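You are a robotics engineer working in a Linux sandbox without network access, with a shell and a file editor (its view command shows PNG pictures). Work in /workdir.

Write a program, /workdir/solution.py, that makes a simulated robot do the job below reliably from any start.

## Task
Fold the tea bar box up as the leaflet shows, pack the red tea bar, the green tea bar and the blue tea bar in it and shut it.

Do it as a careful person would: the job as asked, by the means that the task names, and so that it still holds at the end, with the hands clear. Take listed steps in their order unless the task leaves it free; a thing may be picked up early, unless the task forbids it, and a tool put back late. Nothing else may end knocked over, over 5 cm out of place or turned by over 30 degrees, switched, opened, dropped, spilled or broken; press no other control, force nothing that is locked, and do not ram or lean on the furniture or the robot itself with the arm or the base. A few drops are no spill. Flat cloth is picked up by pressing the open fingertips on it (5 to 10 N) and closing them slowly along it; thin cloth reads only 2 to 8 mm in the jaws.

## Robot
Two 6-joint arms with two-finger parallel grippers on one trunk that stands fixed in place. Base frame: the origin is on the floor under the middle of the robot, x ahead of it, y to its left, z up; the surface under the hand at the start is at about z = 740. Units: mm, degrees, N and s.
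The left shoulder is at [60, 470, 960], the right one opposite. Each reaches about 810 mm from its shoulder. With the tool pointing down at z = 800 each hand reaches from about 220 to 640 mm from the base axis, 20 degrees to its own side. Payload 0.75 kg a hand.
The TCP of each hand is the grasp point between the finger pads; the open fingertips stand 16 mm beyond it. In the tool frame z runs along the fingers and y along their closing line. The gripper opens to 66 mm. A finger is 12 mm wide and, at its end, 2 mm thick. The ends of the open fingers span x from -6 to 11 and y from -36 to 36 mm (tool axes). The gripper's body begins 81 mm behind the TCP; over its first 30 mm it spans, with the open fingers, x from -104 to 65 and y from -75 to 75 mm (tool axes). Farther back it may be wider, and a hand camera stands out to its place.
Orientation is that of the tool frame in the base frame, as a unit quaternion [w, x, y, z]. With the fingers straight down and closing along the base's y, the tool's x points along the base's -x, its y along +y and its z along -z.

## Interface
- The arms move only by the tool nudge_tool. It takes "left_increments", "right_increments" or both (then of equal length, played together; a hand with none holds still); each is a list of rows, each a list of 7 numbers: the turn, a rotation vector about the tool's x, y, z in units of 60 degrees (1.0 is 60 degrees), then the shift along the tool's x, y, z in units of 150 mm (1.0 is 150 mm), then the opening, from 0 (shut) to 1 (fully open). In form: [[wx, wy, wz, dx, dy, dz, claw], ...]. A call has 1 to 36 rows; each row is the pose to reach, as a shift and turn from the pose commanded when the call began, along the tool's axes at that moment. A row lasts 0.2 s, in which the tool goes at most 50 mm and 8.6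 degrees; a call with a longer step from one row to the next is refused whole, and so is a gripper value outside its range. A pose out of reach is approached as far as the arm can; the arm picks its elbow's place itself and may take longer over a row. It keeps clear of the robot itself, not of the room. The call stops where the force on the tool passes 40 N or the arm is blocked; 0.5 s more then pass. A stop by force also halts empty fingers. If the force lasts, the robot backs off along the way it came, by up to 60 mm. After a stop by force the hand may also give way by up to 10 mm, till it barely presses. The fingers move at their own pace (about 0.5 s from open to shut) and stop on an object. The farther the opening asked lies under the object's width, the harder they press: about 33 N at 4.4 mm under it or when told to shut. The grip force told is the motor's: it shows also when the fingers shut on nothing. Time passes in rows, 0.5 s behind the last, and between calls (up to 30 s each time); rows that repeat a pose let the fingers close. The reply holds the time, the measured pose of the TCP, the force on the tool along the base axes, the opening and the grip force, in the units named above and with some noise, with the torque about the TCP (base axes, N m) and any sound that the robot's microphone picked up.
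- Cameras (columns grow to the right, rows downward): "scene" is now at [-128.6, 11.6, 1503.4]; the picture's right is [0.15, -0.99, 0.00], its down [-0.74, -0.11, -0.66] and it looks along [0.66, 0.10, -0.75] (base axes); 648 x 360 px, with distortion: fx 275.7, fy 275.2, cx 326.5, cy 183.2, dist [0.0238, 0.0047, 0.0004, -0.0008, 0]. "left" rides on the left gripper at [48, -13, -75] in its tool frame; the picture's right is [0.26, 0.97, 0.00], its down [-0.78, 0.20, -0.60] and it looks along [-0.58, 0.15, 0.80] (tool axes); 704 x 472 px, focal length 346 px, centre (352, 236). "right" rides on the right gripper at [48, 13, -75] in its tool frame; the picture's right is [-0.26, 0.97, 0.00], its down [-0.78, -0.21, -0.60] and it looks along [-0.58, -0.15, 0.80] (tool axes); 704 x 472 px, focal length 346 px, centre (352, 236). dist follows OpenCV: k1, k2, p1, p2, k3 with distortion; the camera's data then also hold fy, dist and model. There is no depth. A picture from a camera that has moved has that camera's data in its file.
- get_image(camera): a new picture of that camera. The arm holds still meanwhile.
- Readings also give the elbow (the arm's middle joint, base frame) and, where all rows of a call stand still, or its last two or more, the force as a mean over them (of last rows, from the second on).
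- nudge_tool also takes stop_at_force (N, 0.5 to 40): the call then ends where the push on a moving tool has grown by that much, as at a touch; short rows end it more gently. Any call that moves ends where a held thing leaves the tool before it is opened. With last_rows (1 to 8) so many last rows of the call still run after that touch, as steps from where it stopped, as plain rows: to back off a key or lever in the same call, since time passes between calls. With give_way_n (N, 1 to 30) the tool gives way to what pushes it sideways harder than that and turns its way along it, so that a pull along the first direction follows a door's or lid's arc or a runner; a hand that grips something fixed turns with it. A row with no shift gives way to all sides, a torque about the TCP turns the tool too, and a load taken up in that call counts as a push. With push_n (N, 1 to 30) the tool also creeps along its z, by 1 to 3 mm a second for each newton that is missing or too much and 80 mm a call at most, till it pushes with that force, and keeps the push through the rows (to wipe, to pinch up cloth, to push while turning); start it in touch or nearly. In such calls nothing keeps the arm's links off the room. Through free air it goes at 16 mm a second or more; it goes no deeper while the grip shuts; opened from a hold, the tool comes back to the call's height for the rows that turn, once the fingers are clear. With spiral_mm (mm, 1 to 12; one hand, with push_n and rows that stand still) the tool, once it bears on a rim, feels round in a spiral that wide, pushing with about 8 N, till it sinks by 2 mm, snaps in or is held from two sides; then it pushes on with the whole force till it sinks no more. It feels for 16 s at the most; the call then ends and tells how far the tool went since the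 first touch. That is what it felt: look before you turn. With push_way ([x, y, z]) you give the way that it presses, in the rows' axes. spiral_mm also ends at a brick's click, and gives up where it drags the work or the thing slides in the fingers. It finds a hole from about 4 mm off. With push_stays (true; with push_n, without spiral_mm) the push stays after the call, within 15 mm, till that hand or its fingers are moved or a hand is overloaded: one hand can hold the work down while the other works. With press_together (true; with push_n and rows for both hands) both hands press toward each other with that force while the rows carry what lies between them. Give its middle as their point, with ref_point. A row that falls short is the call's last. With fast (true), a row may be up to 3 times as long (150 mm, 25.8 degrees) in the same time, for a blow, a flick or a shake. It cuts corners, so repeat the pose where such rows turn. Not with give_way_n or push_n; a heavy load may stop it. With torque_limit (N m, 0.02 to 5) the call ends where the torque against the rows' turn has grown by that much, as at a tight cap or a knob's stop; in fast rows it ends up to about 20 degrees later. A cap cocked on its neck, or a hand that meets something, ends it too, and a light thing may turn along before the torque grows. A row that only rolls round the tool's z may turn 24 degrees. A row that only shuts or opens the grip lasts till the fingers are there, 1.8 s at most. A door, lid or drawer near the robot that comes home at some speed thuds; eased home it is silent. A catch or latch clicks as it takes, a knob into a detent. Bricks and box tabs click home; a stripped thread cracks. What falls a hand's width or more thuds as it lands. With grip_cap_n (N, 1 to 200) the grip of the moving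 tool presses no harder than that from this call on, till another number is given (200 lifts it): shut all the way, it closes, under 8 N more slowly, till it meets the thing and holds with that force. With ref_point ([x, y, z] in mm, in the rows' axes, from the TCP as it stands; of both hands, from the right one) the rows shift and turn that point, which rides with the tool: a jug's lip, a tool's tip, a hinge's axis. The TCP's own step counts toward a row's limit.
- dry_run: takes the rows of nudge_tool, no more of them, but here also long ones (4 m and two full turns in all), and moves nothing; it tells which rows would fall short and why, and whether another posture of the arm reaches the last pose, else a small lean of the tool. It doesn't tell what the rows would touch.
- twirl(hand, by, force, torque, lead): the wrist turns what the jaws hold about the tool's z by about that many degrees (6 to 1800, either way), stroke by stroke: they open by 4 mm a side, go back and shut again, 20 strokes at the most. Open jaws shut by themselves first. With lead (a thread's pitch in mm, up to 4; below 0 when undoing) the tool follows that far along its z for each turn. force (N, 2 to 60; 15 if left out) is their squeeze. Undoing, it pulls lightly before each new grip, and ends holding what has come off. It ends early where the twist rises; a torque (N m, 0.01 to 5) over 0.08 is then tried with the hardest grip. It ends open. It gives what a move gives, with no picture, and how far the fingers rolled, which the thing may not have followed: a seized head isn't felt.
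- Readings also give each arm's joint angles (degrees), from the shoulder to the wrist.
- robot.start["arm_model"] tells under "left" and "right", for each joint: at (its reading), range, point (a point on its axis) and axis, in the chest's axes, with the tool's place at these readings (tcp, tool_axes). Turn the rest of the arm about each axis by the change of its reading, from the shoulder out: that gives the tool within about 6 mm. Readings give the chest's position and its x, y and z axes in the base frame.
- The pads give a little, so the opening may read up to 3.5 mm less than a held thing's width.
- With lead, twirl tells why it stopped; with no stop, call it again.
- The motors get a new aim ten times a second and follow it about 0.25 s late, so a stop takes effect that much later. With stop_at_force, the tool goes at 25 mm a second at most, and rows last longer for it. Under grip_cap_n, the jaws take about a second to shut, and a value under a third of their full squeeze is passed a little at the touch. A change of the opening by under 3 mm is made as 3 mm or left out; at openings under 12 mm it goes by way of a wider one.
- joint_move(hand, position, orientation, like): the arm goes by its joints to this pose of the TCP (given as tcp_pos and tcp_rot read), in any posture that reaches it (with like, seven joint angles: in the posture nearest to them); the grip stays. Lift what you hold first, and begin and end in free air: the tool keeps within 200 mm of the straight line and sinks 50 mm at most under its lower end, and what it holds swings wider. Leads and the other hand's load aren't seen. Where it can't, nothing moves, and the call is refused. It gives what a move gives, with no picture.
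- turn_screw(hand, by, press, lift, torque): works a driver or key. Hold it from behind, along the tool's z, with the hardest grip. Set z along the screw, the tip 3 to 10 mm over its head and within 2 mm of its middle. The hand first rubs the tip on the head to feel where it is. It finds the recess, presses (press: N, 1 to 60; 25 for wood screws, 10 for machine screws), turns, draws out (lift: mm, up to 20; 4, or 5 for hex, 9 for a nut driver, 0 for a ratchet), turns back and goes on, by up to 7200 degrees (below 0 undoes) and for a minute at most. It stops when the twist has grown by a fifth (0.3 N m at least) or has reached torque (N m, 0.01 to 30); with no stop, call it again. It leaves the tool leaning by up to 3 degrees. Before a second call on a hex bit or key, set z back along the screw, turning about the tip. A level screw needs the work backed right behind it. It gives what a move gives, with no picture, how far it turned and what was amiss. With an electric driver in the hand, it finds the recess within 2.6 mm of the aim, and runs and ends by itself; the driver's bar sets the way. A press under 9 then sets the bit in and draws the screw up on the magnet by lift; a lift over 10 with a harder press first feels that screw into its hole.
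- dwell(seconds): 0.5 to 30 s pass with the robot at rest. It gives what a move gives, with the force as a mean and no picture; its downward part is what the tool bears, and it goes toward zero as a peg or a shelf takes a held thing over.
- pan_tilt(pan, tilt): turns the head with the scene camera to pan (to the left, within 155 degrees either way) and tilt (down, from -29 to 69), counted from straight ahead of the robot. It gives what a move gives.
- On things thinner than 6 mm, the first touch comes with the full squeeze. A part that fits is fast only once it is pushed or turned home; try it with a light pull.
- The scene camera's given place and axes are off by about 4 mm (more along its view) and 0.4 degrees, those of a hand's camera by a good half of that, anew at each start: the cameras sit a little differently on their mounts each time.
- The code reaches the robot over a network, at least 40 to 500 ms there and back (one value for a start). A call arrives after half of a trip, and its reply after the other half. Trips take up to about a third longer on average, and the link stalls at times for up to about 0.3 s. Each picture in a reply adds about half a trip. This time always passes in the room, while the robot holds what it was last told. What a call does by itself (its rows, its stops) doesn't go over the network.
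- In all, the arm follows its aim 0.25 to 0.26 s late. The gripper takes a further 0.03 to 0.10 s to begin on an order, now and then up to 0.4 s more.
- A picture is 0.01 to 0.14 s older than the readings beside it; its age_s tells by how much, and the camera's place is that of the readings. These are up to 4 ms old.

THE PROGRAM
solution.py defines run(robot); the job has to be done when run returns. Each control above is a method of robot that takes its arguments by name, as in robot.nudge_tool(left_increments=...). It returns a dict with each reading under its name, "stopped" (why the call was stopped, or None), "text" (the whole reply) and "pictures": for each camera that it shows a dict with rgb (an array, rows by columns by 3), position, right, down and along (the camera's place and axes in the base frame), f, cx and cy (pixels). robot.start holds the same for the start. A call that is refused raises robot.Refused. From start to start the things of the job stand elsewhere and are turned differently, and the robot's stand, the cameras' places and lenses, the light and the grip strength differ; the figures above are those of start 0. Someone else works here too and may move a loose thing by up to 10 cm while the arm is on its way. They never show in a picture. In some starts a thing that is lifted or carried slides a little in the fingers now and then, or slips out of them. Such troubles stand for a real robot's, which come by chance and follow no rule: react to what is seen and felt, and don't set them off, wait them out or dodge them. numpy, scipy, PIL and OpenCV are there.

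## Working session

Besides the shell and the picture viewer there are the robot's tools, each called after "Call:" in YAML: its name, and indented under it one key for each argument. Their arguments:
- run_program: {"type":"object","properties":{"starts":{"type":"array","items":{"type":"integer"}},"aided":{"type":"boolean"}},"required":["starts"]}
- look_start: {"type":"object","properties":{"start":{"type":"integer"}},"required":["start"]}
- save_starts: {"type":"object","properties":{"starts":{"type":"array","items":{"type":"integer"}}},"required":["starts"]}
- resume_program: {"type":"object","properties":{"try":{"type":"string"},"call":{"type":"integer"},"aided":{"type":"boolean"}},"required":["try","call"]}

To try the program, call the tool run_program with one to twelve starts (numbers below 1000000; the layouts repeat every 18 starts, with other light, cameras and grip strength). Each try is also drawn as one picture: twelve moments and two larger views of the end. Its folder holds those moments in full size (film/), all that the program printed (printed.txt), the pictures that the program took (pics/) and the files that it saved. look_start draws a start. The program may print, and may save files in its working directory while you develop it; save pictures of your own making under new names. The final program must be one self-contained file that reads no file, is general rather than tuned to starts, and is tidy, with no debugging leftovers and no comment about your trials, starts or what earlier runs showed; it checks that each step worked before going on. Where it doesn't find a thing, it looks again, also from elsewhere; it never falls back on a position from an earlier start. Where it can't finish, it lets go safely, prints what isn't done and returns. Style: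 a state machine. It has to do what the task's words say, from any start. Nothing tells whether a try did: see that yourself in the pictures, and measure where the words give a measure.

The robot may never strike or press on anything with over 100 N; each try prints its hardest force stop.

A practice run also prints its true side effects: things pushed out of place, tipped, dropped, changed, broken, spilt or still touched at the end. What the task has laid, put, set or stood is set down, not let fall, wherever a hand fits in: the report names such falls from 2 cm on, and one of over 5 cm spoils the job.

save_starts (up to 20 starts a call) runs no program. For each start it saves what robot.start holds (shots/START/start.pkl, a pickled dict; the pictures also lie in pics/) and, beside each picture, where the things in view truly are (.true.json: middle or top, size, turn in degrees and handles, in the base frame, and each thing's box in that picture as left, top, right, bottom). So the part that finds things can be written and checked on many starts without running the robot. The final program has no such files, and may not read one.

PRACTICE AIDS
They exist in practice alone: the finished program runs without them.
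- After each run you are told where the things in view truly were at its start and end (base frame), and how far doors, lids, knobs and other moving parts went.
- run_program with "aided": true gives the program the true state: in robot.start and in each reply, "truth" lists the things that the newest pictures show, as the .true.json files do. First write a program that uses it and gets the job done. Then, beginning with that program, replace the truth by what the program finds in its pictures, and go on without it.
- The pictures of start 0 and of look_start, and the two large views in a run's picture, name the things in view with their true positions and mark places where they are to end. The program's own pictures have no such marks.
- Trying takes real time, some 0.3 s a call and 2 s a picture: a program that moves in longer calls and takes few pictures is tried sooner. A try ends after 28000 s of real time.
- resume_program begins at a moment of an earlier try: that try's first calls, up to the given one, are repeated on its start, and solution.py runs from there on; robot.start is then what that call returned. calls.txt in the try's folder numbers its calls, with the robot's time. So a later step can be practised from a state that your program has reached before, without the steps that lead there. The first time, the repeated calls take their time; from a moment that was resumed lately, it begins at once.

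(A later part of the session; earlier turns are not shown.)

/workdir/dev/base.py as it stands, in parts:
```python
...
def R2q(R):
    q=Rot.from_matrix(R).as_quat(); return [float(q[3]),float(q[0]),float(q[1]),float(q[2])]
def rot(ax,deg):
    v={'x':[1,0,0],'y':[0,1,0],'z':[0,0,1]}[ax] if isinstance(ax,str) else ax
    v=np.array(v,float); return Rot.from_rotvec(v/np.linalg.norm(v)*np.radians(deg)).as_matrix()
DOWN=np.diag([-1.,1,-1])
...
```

View /tmp/m.png

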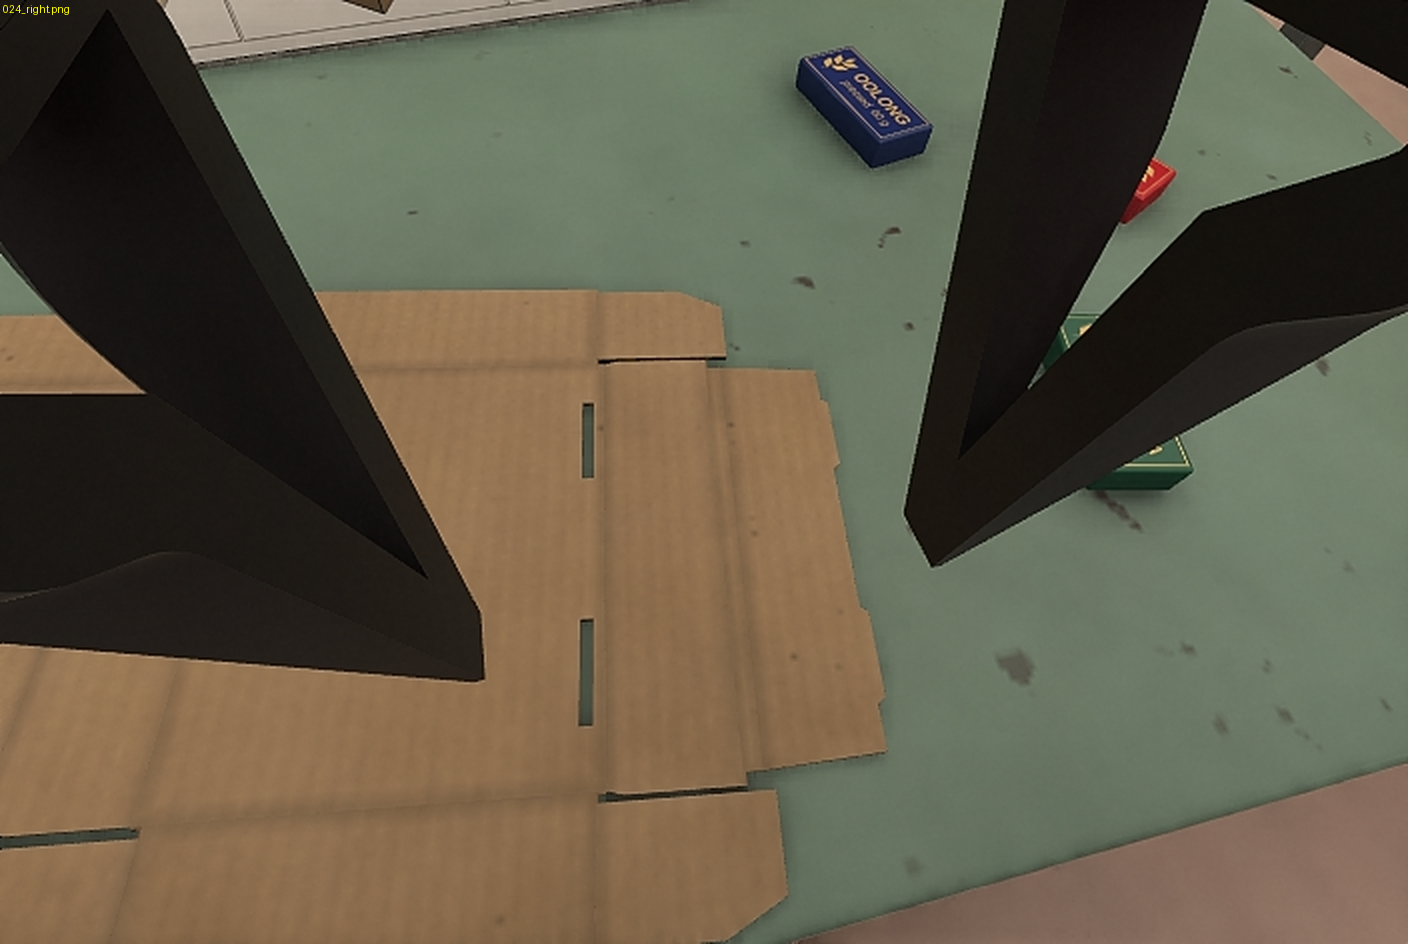

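```bash
cd /workdir; cat > /tmp/a.py <<'EOF'
import cv2,numpy as np,json
from scipy.optimize import least_squares
from scipy.spatial.transform import Rotation as Rot
from scipy.ndimage import map_coordinates as mc
np.set_printoptions(precision=2,suppress=True,linewidth=200)
names=['015_left','018_left','020_left','024_right','026_right','000_left','030_right']
files=[f'runs/003_start0/pics/{n}.png' for n in names]+[f'runs/002_start0/pics/{n}.png' for n in ['016_left','018_left']]
half=[[0,286],[65,286],[78,250],[82,249.2],[82.5,243],[120,229],[120,163],[112,146],[100,130],[85,118],[86.5,116.6],[86.5,71.6],[88.5,71.6],[88.5,120],[120,120],[130,100],[130,68.2],[131.5,68.2],[131.5,-68.2],[130,-68.2],[130,-107],[120,-125],[88.5,-125],[88.5,-71.6],[86.5,-71.6],[86.5,-116.6],[81,-116.6],[81,-166],[62,-166],[62,-168],[30,-168],[30,-166],[0,-166]]
slot=[[29,-62.5],[64,-62.5],[64,-67],[29,-67],[29,-62.5]]
creases=[[[86.5,-60],[86.5,60]],[[0,71.6],[75,71.6]],[[0,-71.6],[25,-71.6]],[[0,116.6],[75,116.6]],[[0,249.2],[70,249.2]],[[82,130],[82,235]],[[95,68.2],[125,68.2]],[[95,-68.2],[125,-68.2]]]
a=np.radians(-8.7); Rb=Rot.from_euler('z',a).as_matrix(); cb=np.array([400,58,742.6])
class V: pass
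vs=[]
for f in files:
    v=V(); d=json.load(open(f.replace('.png','.json'))); v.im=cv2.imread(f); v.d=d
    v.R=Rb.T@np.array([d['right'],d['down'],d['along']]).T; v.p=Rb.T@(np.array(d['position'])-cb)
    v.R=Rot.from_matrix(v.R).as_matrix()
    g=cv2.GaussianBlur(v.im.astype('f4'),(0,0),0.7)+1
    v.c=np.log(g[...,2]/g[...,1]); v.l=g.mean(-1); v.dark=cv2.dilate(cv2.morphologyEx((v.l<65).astype('u1'),cv2.MORPH_OPEN,np.ones((7,7))),np.ones((9,9)))
    v.t=np.zeros(6); vs.append(v)
def proj(v,P,t=None):
    t=v.t if t is None else t
    R=Rot.from_rotvec(t[:3]).as_matrix()@v.R; Q=(np.c_[P,np.zeros(len(P))]-v.p-t[3:])@R
    return Q[:,:2]/Q[:,2:]*v.d['f']+[v.d['cx']-.5,v.d['cy']-.5]
def samples(poly,step=4):
    P=[];N=[]
    for s in(1,-1):
        q=np.array(poly,float)*[s,1]
        for A,B in zip(q[:-1],q[1:]):
            L=np.linalg.norm(B-A)
            if L<9: continue
            t=(B-A)/L
            for k in np.arange(3,L-2.9,step): P.append(A+t*k);N.append(s*np.array([-t[1],t[0]]))
    return np.array(P),np.array(N)
idx=[i for i in range(len(half))]
P1,N1=samples(half[:11]);P2,N2=samples(half[13:23]);P3,N3=samples(half[26:])
P=np.r_[P1,P2,P3];N=np.r_[N1,N2,N3]
CP=np.concatenate([samples(c)[0] for c in creases]);CN=np.concatenate([samples(c)[1] for c in creases])
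def meas(v,P,N,r,crease=False):
    s=np.arange(-r,r+.01,0.2); Q=(P[:,None]+N[:,None]*s[None,:,None]).reshape(-1,2); uv=proj(v,Q)
    ok=((uv>2)&(uv<[701,469])).all(1)&(mc(v.dark,uv.T[::-1],order=0)==0); ok=ok.reshape(len(P),-1).all(1)
    from scipy.ndimage import gaussian_filter1d as gf
    if crease:
        l=gf(mc(v.l,uv.T[::-1],order=1).reshape(len(P),-1),6,axis=1); k=l.argmin(1); ok&=(k>2)&(k<len(s)-3)
    else:
        c=mc(v.c,uv.T[::-1],order=1).reshape(len(P),-1); g=-gf(c,3,axis=1,order=1); k=g.argmax(1); ok&=g.max(1)>0.01
    return ok,proj(v,P+N*s[k][:,None])
def back(v,uv,t):
    R=Rot.from_rotvec(t[:3]).as_matrix()@v.R; d=np.c_[(uv-[v.d['cx']-.5,v.d['cy']-.5])/v.d['f'],np.ones(len(uv))]@R.T; o=v.p+t[3:]
    return (o+d*(-o[2]/d[:,2:]))[:,:2]
acc=0;w=0
S=4
for v,f in zip(vs,files):
    for r in (20,14,8,5,5,4,4):
        ok,uv=meas(v,P,N,r); ok2,uv2=meas(v,CP,CN,min(r,5),True)
        wc=0 if r>5 else 3
        fun=lambda t: np.r_[((back(v,uv[ok],t)-P[ok])*N[ok]).sum(1),wc*((back(v,uv2[ok2],t)-CP[ok2])*CN[ok2]).sum(1),t[:3]*30,t[3:]*.15]
        v.t=least_squares(fun,v.t,loss='soft_l1',f_scale=1).x
    print(f[-13:],np.degrees(v.t[:3]),v.t[3:],np.median(abs(fun(v.t))))
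    y,x=np.meshgrid(np.arange(300,-180,-1/S),np.arange(140,-140,-1/S)); uv=proj(v,np.c_[x.ravel(),y.ravel()]).reshape(x.shape+(2,)).astype('f4')
    im=cv2.remap(v.im,uv,None,cv2.INTER_CUBIC).astype('f4'); m=cv2.remap(1-v.dark,uv,None,cv2.INTER_NEAREST).astype('f4')
    m=m*(np.linalg.norm(np.stack([x-v.p[0],y-v.p[1],x*0+v.p[2]]),axis=0)/200)**-6
    card=np.median(im[(abs(x)<70)&(abs(y-50)<200)&(m>0)],0)
    acc=acc+im*m[...,None]/card*[100,140,170];w=w+m
o=(acc/(w[...,None]+1e-9)).clip(0,255).astype('u1')
for g in range(-180,301,10):
    cv2.line(o,(int((300-g)*S),0),(int((300-g)*S),12),(0,0,255),1)
    if g%20==0: cv2.putText(o,str(g),(int((300-g)*S)-12,25),0,.4,(0,0,255))
for g in range(-140,141,10):
    cv2.line(o,(0,int((140-g)*S)),(12,int((140-g)*S)),(0,0,255),1); cv2.putText(o,str(g),(14,int((140-g)*S)+4),0,.4,(0,0,255))
cv2.imwrite('/tmp/blank.png',o)
for s in (1,-1):
  for pl in (half,slot):
    q=np.array(pl,float)*[s,1]; cv2.polylines(o,[np.round(np.c_[300-q[:,1],140-q[:,0]]*S).astype('i4')],False,(255,0,255),1)
cv2.imwrite('/tmp/m.png',o)
EOF
python3 /tmp/a.py
```

```text
/015_left.png [ 2.4  -1.83 -1.67] [-3.72 -3.04 -6.33] 0.6082702952734991
/018_left.png [ 2.09 -1.89 -1.49] [-2.36 -1.76 -5.88] 0.8156595641040105
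/020_left.png [ 1.98 -1.49 -0.78] [ 1.4  -2.52 -5.3 ] 0.7930490865170867
024_right.png [ 0.23 -3.16  2.75] [-6.17  1.62 -7.09] 0.6235367500997313
026_right.png [ 0.05 -3.11  1.76] [-7.81  4.29 -6.78] 0.8049446476270103
/000_left.png [ 1.79 -2.22 -0.29] [ 1.62 -2.68 -6.22] 0.6195192077430818
030_right.png [-1.83 -3.48  2.61] [-3.21  1.56 -3.88] 0.6284509698947289
/016_left.png [ 2.18 -0.88 -0.72] [ 0.88 -3.66 -6.05] 0.6070312396969371
/018_left.png [ 2.37 -0.99 -0.09] [-1.23 -4.39 -7.78] 0.5985672236466826
```

View /tmp/m.png

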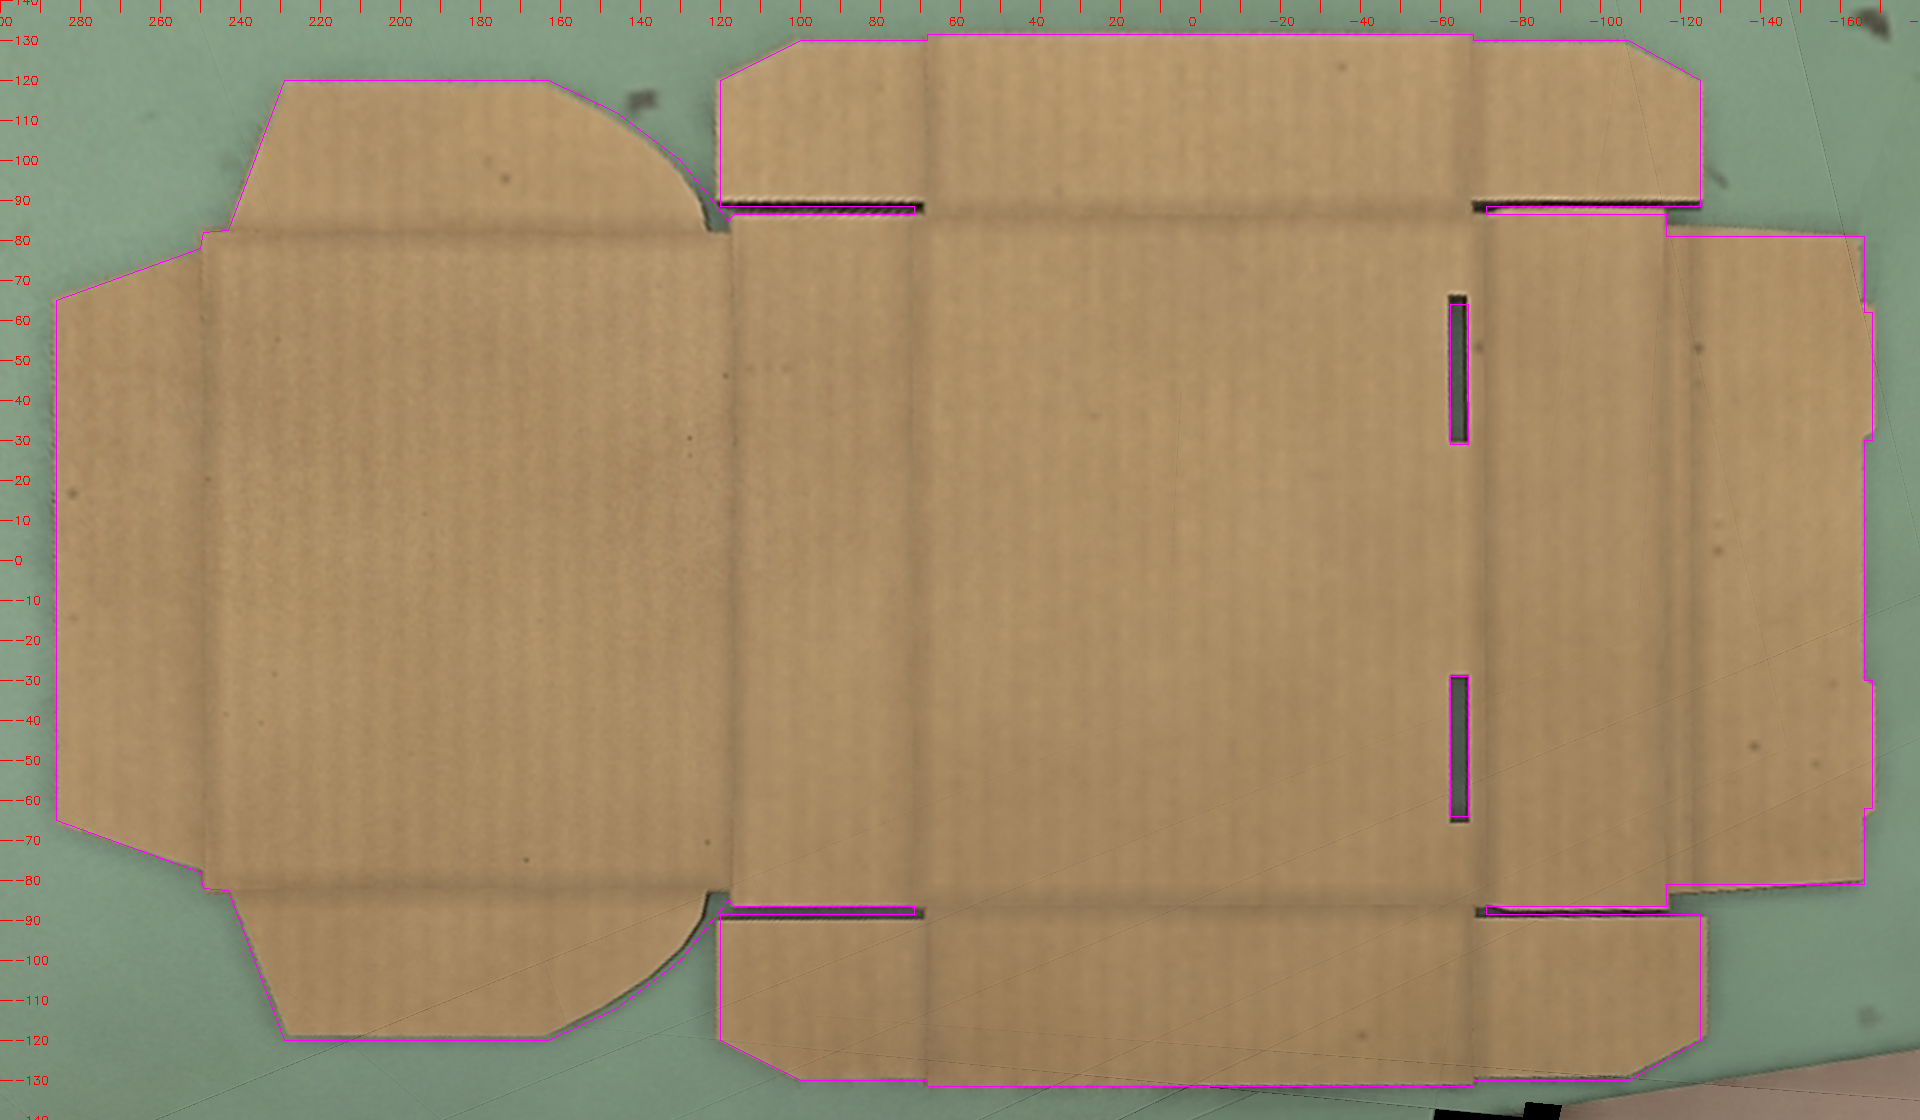

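```bash
cd /workdir; cat > dev/kin.py <<'EOF'
import numpy as np
from scipy.spatial.transform import Rotation as Rot
def rotv(v): return Rot.from_rotvec(v).as_matrix()
class Kin:
    J=[0,1,3,4,5,6]
    def __init__(s,start,h):
        m=start['arm_model'][h]; s.o=np.array([0,0,960.])
        s.at=np.array(m['at'])[s.J]; s.range=np.array(m['range'])[s.J]
        s.pt=np.array(m['point'])[s.J]+s.o; s.ax=np.array(m['axis'])[s.J]; s.ax/=np.linalg.norm(s.ax,axis=1)[:,None]
        s.tcp=np.array(m['tcp'])+s.o; s.R=Rot.from_matrix(np.array(m['tool_axes']).T).as_matrix()
    def fk(s,q,full=False):
        R=np.eye(3);t=np.zeros(3);P=[];A=[]
        for i in range(6):
            P.append(R@s.pt[i]+t);A.append(R@s.ax[i])
            r=rotv(s.ax[i]*np.radians(q[i]-s.at[i])); t=R@(s.pt[i]-r@s.pt[i])+t; R=R@r
        if full: return R@s.tcp+t,R@s.R,np.array(P),np.array(A)
        return R@s.tcp+t,R@s.R
    def ik(s,p,R,q0):
        q=np.array(q0,float)
        for it in range(60):
            pp,RR,P,A=s.fk(q,True); e=np.r_[p-pp,200*Rot.from_matrix(R@RR.T).as_rotvec()]
            if np.linalg.norm(e)<.05: break
            J=np.r_[np.cross(A,pp-P).T,200*A.T]; d=np.degrees(J.T@np.linalg.solve(J@J.T+25*np.eye(6),e))
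            q=np.clip(q+d*min(1,15/abs(d).max()),s.range[:,0],s.range[:,1])
        return q,np.linalg.norm(e)
EOF
cat > /tmp/a.py <<'EOF'
import sys,pickle; sys.path.insert(0,'/workdir/dev')
from kin import *
np.set_printoptions(precision=2,suppress=True,linewidth=200)
for i in (0,1,5):
  s=pickle.load(open(f'/workdir/shots/{i}/start.pkl','rb'))
  for h in('left','right'):
    k=Kin(s,h); p,R,P,A=k.fk(np.array([0,0,0,0,0,0.]),True); print(h,p,R.ravel()); 
    if i==0: print(np.c_[P,A])
EOF
python3 /tmp/a.py
cat dev/base.py dev/kin.py > solution.py; cat >> solution.py <<'EOF'
def run(robot):
    rng=np.random.default_rng(1)
    T={t['name']:t for t in robot.start['truth']}; c=np.array(T['tea bar box']['centre']); Rb=rot('z',T['tea bar box']['yaw'])
    log=[]
    print(robot.dry_run(left_increments=[[0,0,0,0,0,-.2,1],[0,0,0,0,-2.5,-.2,1],[0,0,0,-5,0,0,1]])['text'])
    print(robot.dry_run(left_increments=[[0,0,0,0,0,-.2,1]]))
    for h,o,sg in (('left','right',1),('right','left',-1)):
        robot.joint_move(hand=o,position=[330,-sg*400,1000],orientation=R2q(DOWN))
        k=Kin(robot.start,h); cam=np.array([48,-13*sg,-75]); al=np.array([-.58,.15*sg,.8]); q=k.at; n=0
        cands=[]
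        while len(cands)<22:
            tgt=c+Rb@[rng.uniform(-60,60),rng.uniform(-60,120) if sg>0 else rng.uniform(-80,40),0]
            a=rng.uniform(0,2*np.pi); R=rot([np.cos(a),np.sin(a),0],rng.uniform(0,50))@rot('z',-sg*50+rng.uniform(-100,100))@DOWN
            d=R@al
            if d[2]>-.6: continue
            p=tgt-d*rng.uniform(170,280)-R@cam
            qq,e=k.ik(p,R,k.at)
            if e>.1 or p[2]<800 or qq[2]<22 or abs(qq[3])>120 or qq[4]<15 or qq[4]>118 or abs(qq[5])>160 or (p-R[:,2]*100)[0]<290: continue
            cands.append((p,R,qq))
        for p,R,qq in cands:
            try: r=robot.joint_move(hand=h,position=list(p),orientation=R2q(R),like=list(np.insert(qq,2,0)))
            except robot.Refused as e: print('refused',e); continue
            r2=robot.dwell(seconds=1.0)
            im=robot.get_image(camera=h)['pictures'][h]
            log.append(dict(h=h,p=p,R=R,q=qq,r=r,r2=r2,im=im))
            print(h,r['time'],np.array(r[h+'_tcp_pos'])-p,np.array(r2[h+'_tcp_pos'])-p,np.array(r2[h+'_joint angles'])[k.J]-qq,qq,r['stopped'])
    pickle.dump(dict(log=log,start=robot.start),open('log.pkl','wb'))
EOF
```

```text
left [ 119.41  469.96 1759.69] [ 1.  0. -0. -0.  1. -0.  0.  0.  1.]
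[[  60.    470.    912.      0.      0.     -1.  ]
 [  60.    470.    960.     -0.      1.      0.  ]
 [ 119.56  470.   1260.06   -0.      1.     -0.  ]
 [ 119.55  470.04 1460.04    0.     -0.     -1.  ]
 [ 119.58  470.   1559.94   -0.      1.      0.  ]
 [ 119.53  470.   1664.67    0.      0.     -1.  ]]
right [ 119.41 -469.95 1759.74] [ 1. -0. -0.  0.  1.  0.  0. -0.  1.]
[[  60.   -470.    911.9     0.      0.      1.  ]
 [  60.   -470.    960.      0.      1.      0.  ]
 [ 119.56 -469.97 1259.99    0.      1.      0.  ]
 [ 119.54 -470.   1459.98   -0.     -0.      1.  ]
 [ 119.52 -469.98 1560.      0.      1.      0.  ]
 [ 119.54 -470.   1664.72   -0.     -0.      1.  ]]
left [ 119.36  469.98 1759.76] [ 1.  0. -0. -0.  1. -0.  0.  0.  1.]
right [ 119.48 -470.07 1759.82] [ 1. -0. -0.  0.  1.  0.  0. -0.  1.]
left [ 119.52  469.96 1759.75] [ 1.  0. -0. -0.  1. -0.  0.  0.  1.]
right [ 119.52 -470.03 1759.78] [ 1. -0. -0.  0.  1. -0.  0.  0.  1.]
```

Call:
run_program:
  starts: [0,4]
  aided: true

```text
start 0: the program ran to its end; ended at 178 s after 136 calls; force stops 0; side effects: none; picture: runs/004_start0/film.png
truly, at the start (base frame, mm): tea bar box middle [400.0, 58.0, 741.0], turned -9.0 degrees; tea bar middle [568.0, -317.0, 749.0], turned 29.0 degrees; tea bar box inside top [400.0, 60.0, 743.0], turned -9.0 degrees; tea bar middle [413.0, -242.0, 749.0], turned 169.0 degrees; tea bar middle [632.0, -202.0, 749.0], turned -165.0 degrees; tea bar box inner wall middle [378.0, -86.0, 741.0], turned to 0.0 degrees (shut 90.0, open 0.0); tea bar box wall top middle [382.0, -61.0, 741.0], turned to -0.0 degrees (shut 90.0, open 0.0); tea bar box left side middle [292.0, 74.0, 741.0], turned to 0.0 degrees (shut 90.0, open 0.0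); tea bar box front wall middle [386.0, -35.0, 741.0], turned to -0.0 degrees (shut 90.0, open 0.0); tea bar box right front ear middle [493.0, -54.0, 741.0], turned to -0.0 degrees (shut 90.0, open 0.0); tea bar box left back ear middle [306.0, 167.0, 741.0], turned to 0.0 degrees (shut 90.0, open 0.0); tea bar box left front ear middle [278.0, -21.0, 741.0], turned to -0.0 degrees (shut 90.0, open 0.0); tea bar box back wall middle [414.0, 151.0, 741.0], turned to -0.0 degrees (shut 90.0, open 0.0); tea bar box left lid wing middle [330.0, 257.0, 741.0], turned to 0.0 degrees (shut 90.0, open 0.0); tea bar box lid middle [428.0, 239.0, 741.0], turned to -0.0 degrees (shut 90.0, open 0.0); tea bar box right side middle [508.0, 42.0, 741.0], turned to 0.0 degrees (shut 90.0, open 0.0)
truly, at the end (base frame, mm): tea bar box middle [400.0, 58.0, 741.0], turned -9.0 degrees; tea bar middle [568.0, -317.0, 749.0], turned 29.0 degrees; tea bar box inside top [400.0, 60.0, 743.0], turned -9.0 degrees; tea bar middle [413.0, -242.0, 749.0], turned 169.0 degrees; tea bar middle [632.0, -202.0, 749.0], turned -165.0 degrees; tea bar box front wall middle [386.0, -35.0, 741.0], turned to -0.0 degrees (shut 90.0, open 0.0); tea bar box left side middle [292.0, 74.0, 741.0], turned to 0.0 degrees (shut 90.0, open 0.0); tea bar box left front ear middle [278.0, -21.0, 741.0], turned to -0.0 degrees (shut 90.0, open 0.0); tea bar box wall top middle [382.0, -61.0, 741.0], turned to -0.0 degrees (shut 90.0, open 0.0); tea bar box inner wall middle [378.0, -86.0, 741.0], turned to 0.0 degrees (shut 90.0, open 0.0); tea bar box back wall middle [414.0, 151.0, 741.0], turned to -0.0 degrees (shut 90.0, open 0.0); tea bar box left back ear middle [306.0, 167.0, 741.0], turned to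 0.0 degrees (shut 90.0, open 0.0); tea bar box right side middle [508.0, 42.0, 741.0], turned to 0.0 degrees (shut 90.0, open 0.0); tea bar box right front ear middle [493.0, -54.0, 741.0], turned to -0.0 degrees (shut 90.0, open 0.0); tea bar box right back ear middle [522.0, 134.0, 741.0], turned to 0.0 degrees (shut 90.0, open 0.0); tea bar box lid middle [428.0, 239.0, 741.0], turned to -0.0 degrees (shut 90.0, open 0.0)
truly, parts that move: tea bar box inner wall turns from 90 (shut) to 0 (open) degrees: 0 at the start, 0 to 0 on the way, 0 at the end; tea bar box wall top turns from 90 (shut) to 0 (open) degrees: -0 at the start, -0 to -0 on the way, -0 at the end; tea bar box left side turns from 90 (shut) to 0 (open) degrees: 0 at the start, 0 to 0 on the way, 0 at the end; tea bar box front wall turns from 90 (shut) to 0 (open) degrees: -0 at the start, -0 to -0 on the way, -0 at the end; tea bar box right front ear turns from 90 (shut) to 0 (open) degrees: -0 at the start, -0 to -0 on the way, -0 at the end; tea bar box left back ear turns from 90 (shut) to 0 (open) degrees: 0 at the start, 0 to 0 on the way, 0 at the end; tea bar box left front ear turns from 90 (shut) to 0 (open) degrees: -0 at the start, -0 to -0 on the way, -0 at the end; tea bar box back wall turns from 90 (shut) to 0 (open) degrees: -0 at the start, -0 to -0 on the way, -0 at the end
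5.9 58.5 -8.6] None
right 101.2 [ -7.1  -5.6 -28.7] [ -6.7  -5.6 -27.6] [ 0.1  2.1  1.  -0.1 -0.1  0.4] [ 46.3  41.6  64.8  -6.   56.6 -90.1] None
right 104.8 [ -3.1  -3.2 -11.6] [ -2.8  -3.7 -10.4] [ 0.1  0.6  0.8  0.   0.  -0.3] [ 63.   57.7  36.8 -18.7  90.  -83.8] None
right 109.2 [ -0.4  -4.3 -10.4] [ -0.5  -4.1 -10.3] [-0.1  0.7  1.  -0.2 -0.2 -0.5] [ 63.2  62.4  27.9  -6.9 100.7  34.3] None
right 113.0 [ -4.8  -4.8 -21.1] [ -5.   -4.6 -20.8] [ 0.1  2.3 -0.2 -0.5  0.3  0.4] [ 39.   49.6  65.4  36.9  74.7 -35.5] None
right 116.6 [ -5.8  -8.5 -26.5] [ -5.4  -8.2 -25.6] [-0.1  2.   1.1 -0.1  0.2  0.6] [ 50.3  49.4  51.8  -0.8  72.1 -57.9] None
right 121.2 [ -4.8  -0.7 -11.3] [ -4.6  -0.9 -11.4] [ 0.3  0.5  1.2 -0.3 -0.4 -0.6] [43.6 67.3 24.5 36.1 98.8 79. ] None
right 125.9 [ -0.6  -4.  -20.1] [ -0.6  -4.1 -19.9] [-0.2  2.1  0.2  0.3 -0.   0.3] [ 60.3  37.3  72.2 -28.8  68.4 -57. ] None
right 129.3 [ -2.3  -6.7 -11. ] [ -2.   -5.9 -10.4] [-0.2  0.7  0.6  0.6  0.3 -0.5] [ 67.1  48.   64.5 -36.9  65.9 -11.9] None
right 132.6 [ -3.3  -4.9 -18.9] [ -4.6  -4.8 -18.7] [ 0.2  2.   0.   0.1  0.2 -0.3] [ 62.4  37.7  84.9 -18.6  47.   15.4] None
right 136.0 [ -0.6  -6.8 -10.2] [ -0.6  -6.4 -10.3] [-0.3  0.5  1.1  0.1 -0.3 -0.5] [ 63.7  49.4  58.6 -11.4  71.5  47. ] None
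right 139.9 [ -4.6  -2.7 -16.7] [ -4.7  -2.7 -16.5] [ 0.3  1.9  0.1 -0.2  0.1  0. ] [48.8 29.1 96.3 40.9 50.9 -0.4] None
right 143.8 [-1.6 -7.7 -9.3] [-1.1 -7.5 -9.2] [-0.3  0.3  1.2  0.1 -0.3  0.2] [63.  33.6 86.3 -7.4 51.1 -2.7] None
right 147.2 [ -5.7  -6.  -11.1] [ -5.7  -5.5 -10.7] [ 0.3  0.5  0.8 -0.6  0.4 -0. ] [59.2 36.5 80.6 17.3 43.4 39.2] None
right 151.1 [ -1.4  -5.8 -11.4] [ -1.3  -5.6 -11.2] [-0.2  0.5  1.1  0.3 -0.2 -0.3] [ 65.6  64.5  31.4  -1.7  83.7 108.5] None
right 156.0 [ -4.2  -2.6 -22.4] [ -4.3  -2.7 -22.2] [ 0.1  2.3  0.1  0.  -0.   0.1] [ 46.8  47.   56.3   6.8  74.5 -55. ] None
right 159.1 [ -7.3  -2.5 -10.3] [ -5.8  -3.  -10.3] [0.3 0.7 0.7 0.2 0.1 0.5] [ 54.9  50.4  56.1   0.3  71.4 -59.4] None
right 163.5 [ -0.5  -6.2 -19. ] [ -0.7  -6.3 -18.9] [-0.3  1.9  0.2 -0.2  0.1 -0.3] [60.6 33.2 87.4  8.9 40.8 62.6] None
right 167.2 [-4.7 -5.7 -9.4] [-4.7 -5.2 -9.1] [ 0.1  0.2  1.1 -0.5 -0.4  0.6] [43.3 45.8 75.5 42.1 63.   3.7] None
right 171.1 [ -1.9  -5.6 -11.5] [ -1.2  -5.2 -11. ] [-0.2  0.6  1.2  0.2 -0.3  0.4] [ 64.7  61.4  35.4  -9.6  88.1 -23.8] None
right 175.5 [ -4.6  -3.4 -20. ] [ -4.5  -3.4 -20. ] [ 0.3  1.9  0.1 -0.2 -0.1 -0.4] [53.8 60.6 37.1 14.2 85.4 93.9] None

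start 4: the program ran to its end; ended at 181 s after 136 calls; force stops 0; side effects: none; picture: runs/004_start4/film.png
truly, at the start (base frame, mm): tea bar box middle [404.0, 11.0, 741.0], turned -6.0 degrees; tea bar middle [405.0, -271.0, 749.0], turned 91.0 degrees; tea bar box inside top [405.0, 13.0, 743.0], turned -6.0 degrees; tea bar middle [597.0, -99.0, 749.0], turned -78.0 degrees; tea bar middle [518.0, -218.0, 749.0], turned -51.0 degrees; tea bar box left back ear middle [305.0, 115.0, 741.0], turned to 0.0 degrees (shut 90.0, open 0.0); tea bar box back wall middle [414.0, 105.0, 741.0], turned to -0.0 degrees (shut 90.0, open 0.0); tea bar box left side middle [296.0, 22.0, 741.0], turned to 0.0 degrees (shut 90.0, open 0.0); tea bar box left lid wing middle [325.0, 206.0, 741.0], turned to 0.0 degrees (shut 90.0, open 0.0); tea bar box lid middle [423.0, 193.0, 741.0], turned to -0.0 degrees (shut 90.0, open 0.0); tea bar box left front ear middle [286.0, -75.0, 741.0], turned to -0.0 degrees (shut 90.0, open 0.0); tea bar box front wall middle [395.0, -83.0, 741.0], turned to -0.0 degrees (shut 90.0, open 0.0); tea bar box right back ear middle [522.0, 93.0, 741.0], turned to 0.0 degrees (shut 90.0, open 0.0); tea bar box right side middle [513.0, 0.0, 741.0], turned to 0.0 degrees (shut 90.0, open 0.0); tea bar box right lid wing middle [522.0, 186.0, 741.0], turned to 0.0 degrees (shut 90.0, open 0.0); tea bar box lid flap middle [431.0, 277.0, 741.0], turned to 0.0 degrees (shut 90.0, open 0.0)
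truly, at the end (base frame, mm): tea bar box middle [404.0, 11.0, 741.0], turned -6.0 degrees; tea bar middle [405.0, -271.0, 749.0], turned 91.0 degrees; tea bar middle [597.0, -99.0, 749.0], turned -78.0 degrees; tea bar middle [518.0, -218.0, 749.0], turned -51.0 degrees; tea bar box left side middle [296.0, 22.0, 741.0], turned to 0.0 degrees (shut 90.0, open 0.0); tea bar box left back ear middle [305.0, 115.0, 741.0], turned to 0.0 degrees (shut 90.0, open 0.0); tea bar box left front ear middle [286.0, -75.0, 741.0], turned to -0.0 degrees (shut 90.0, open 0.0); tea bar box back wall middle [414.0, 105.0, 741.0], turned to -0.0 degrees (shut 90.0, open 0.0); tea bar box front wall middle [395.0, -83.0, 741.0], turned to -0.0 degrees (shut 90.0, open 0.0); tea bar box wall top middle [393.0, -109.0, 741.0], turned to -0.0 degrees (shut 90.0, open 0.0); tea bar box inner wall middle [390.0, -134.0, 741.0], turned to 0.0 degrees (shut 90.0, open 0.0); tea bar box left lid wing middle [325.0, 206.0, 741.0], turned to 0.0 degrees (shut 90.0, open 0.0); tea bar box lid middle [423.0, 193.0, 741.0], turned to -0.0 degrees (shut 90.0, open 0.0); tea bar box right side middle [513.0, 0.0, 741.0], turned to 0.0 degrees (shut 90.0, open 0.0); tea bar box right back ear middle [522.0, 93.0, 741.0], turned to 0.0 degrees (shut 90.0, open 0.0); tea bar box right front ear middle [503.0, -96.0, 741.0], turned to -0.0 degrees (shut 90.0, open 0.0)
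truly, parts that move: tea bar box left back ear turns from 90 (shut) to 0 (open) degrees: 0 at the start, 0 to 0 on the way, 0 at the end; tea bar box back wall turns from 90 (shut) to 0 (open) degrees: -0 at the start, -0 to -0 on the way, -0 at the end; tea bar box left side turns from 90 (shut) to 0 (open) degrees: 0 at the start, 0 to 0 on the way, 0 at the end; tea bar box left lid wing turns from 90 (shut) to 0 (open) degrees: 0 at the start, 0 to 0 on the way, 0 at the end; tea bar box lid turns from 90 (shut) to 0 (open) degrees: -0 at the start, -0 to -0 on the way, -0 at the end; tea bar box left front ear turns from 90 (shut) to 0 (open) degrees: -0 at the start, -0 to -0 on the way, -0 at the end; tea bar box front wall turns from 90 (shut) to 0 (open) degrees: -0 at the start, -0 to -0 on the way, -0 at the end; tea bar box right back ear turns from 90 (shut) to 0 (open) degrees: 0 at the start, 0 to 0 on the way, 0 at the end
59.7  -1.2  72.  -64.6] None
right 100.4 [ -1.   -6.8 -20.8] [ -1.2  -6.9 -20.6] [-0.3  2.   0.2  0.7  0.1 -1.1] [58.4 34.2 92.5  6.8 20.3 70.6] None
right 104.2 [-1.5 -7.1 -9.7] [-1.4 -7.  -9.6] [-0.4  0.4  1.3  0.4 -0.5  0.2] [ 64.4  36.8  80.2 -12.1  61.3  55.6] None
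right 107.8 [ -3.3  -4.9 -11.4] [ -3.   -3.6 -11.1] [ 0.1  0.7  0.7 -0.5 -0.  -0.1] [45.7 43.6 60.9 20.4 73.6 62.7] None
right 112.4 [ -0.4  -5.2 -11.1] [  0.   -5.1 -10.3] [-0.4  0.8  0.7  0.3  0.1  0.4] [ 63.8  47.   53.1 -37.9  93.6 -61.7] None
right 116.2 [ -4.2  -3.8 -21. ] [ -4.6  -4.1 -20.8] [ 0.1  1.9  0.4 -0.1  0.1  0.1] [ 47.   41.6  66.5  -0.4  65.1 -61.3] None
right 120.9 [ -5.3  -2.1 -10.1] [ -5.1  -1.7 -10.9] [ 0.3  0.6  1.  -0.5 -0.3 -0.4] [39.6 55.7 47.4 34.7 91.8 69.2] None
right 124.5 [ -3.3  -5.  -21.5] [ -1.9  -5.6 -21.2] [-0.1  2.1  0.3  0.  -0.   0.3] [62.2 50.  54.   1.8 80.  37.7] None
right 128.7 [ -5.    0.3 -17.2] [ -5.   -0.7 -17. ] [ 0.3  1.8  0.2  0.4 -0.2  0.3] [ 56.9  30.5  84.3 -30.   62.3 -57.2] None
right 132.4 [ -2.6  -6.8 -10.3] [ -2.3  -6.2 -10.6] [-0.2  0.7  0.7  0.5  0.2 -0.7] [ 64.8  40.4  79.1 -39.3  59.   -8.8] None
right 136.4 [ -3.8  -2.7 -11.4] [ -3.9  -2.4 -11.4] [ 0.1  0.9  0.6 -0.   0.1  0.1] [ 38.9  54.6  39.8   3.4  88.8 -92.9] None
right 141.8 [  1.2  -4.5 -19.9] [  0.9  -4.4 -19.8] [-0.3  2.   0.2 -0.  -0.1 -0.2] [63.8 39.4 64.8  2.9 73.8 95. ] None
right 145.8 [-5.8 -2.9 -9.3] [-5.5 -2.9 -9.2] [ 0.3  0.6  0.9  0.2 -0.2  0.6] [ 62.4  56.1  48.4 -15.9  97.6  14. ] None
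right 149.9 [ -5.1  -3.  -16.2] [ -5.1  -3.3 -16.1] [ 0.2  2.  -0.2  0.6  0.5 -0. ] [ 59.1  31.8  95.9 -19.6  41.2  14.1] None
right 153.4 [-1.  -7.5 -9.6] [-1.  -7.4 -9.6] [-0.3  0.5  1.   0.  -0.2 -0.4] [ 60.9  41.5  73.8 -12.   63.9  45.8] None
right 157.4 [ -4.7  -1.8 -13.6] [ -4.9  -1.8 -13.1] [ 0.3  1.6  0.  -0.4  0.2  0.4] [ 43.7  24.4 104.8  42.3  50.8  -7.6] None
right 162.0 [-4.4 -1.  -9.7] [-4.3 -1.1 -9.9] [ 0.3  0.7  0.7 -0.1 -0.1 -0.5] [ 41.1  67.8  26.   31.8 107.7  63.4] None
right 166.3 [ -0.7  -5.4 -15. ] [ -0.8  -5.7 -15.1] [-0.2  1.9 -0.1  0.   0.4  0.3] [59.6 27.1 97.9 -7.3 45.6 -5.6] None
right 169.9 [ -6.3  -5.8 -10.5] [ -5.8  -5.1 -10.1] [ 0.2  0.5  0.9 -0.1  0.2 -0.3] [55.8 30.2 92.2 20.7 39.4 32.5] None
right 174.1 [ -0.4  -4.8 -10. ] [-0.4 -4.7 -9.7] [-0.4  0.6  1.   0.4 -0.3  0.4] [ 63.7  58.6  38.2 -20.5 105.5 -16. ] None
right 178.7 [ -5.7  -5.  -21.2] [ -5.6  -5.2 -21. ] [ 0.3  2.1  0.2 -0.1 -0.  -0.4] [ 62.9  50.6  58.9  -1.8  70.  106.3] None
```

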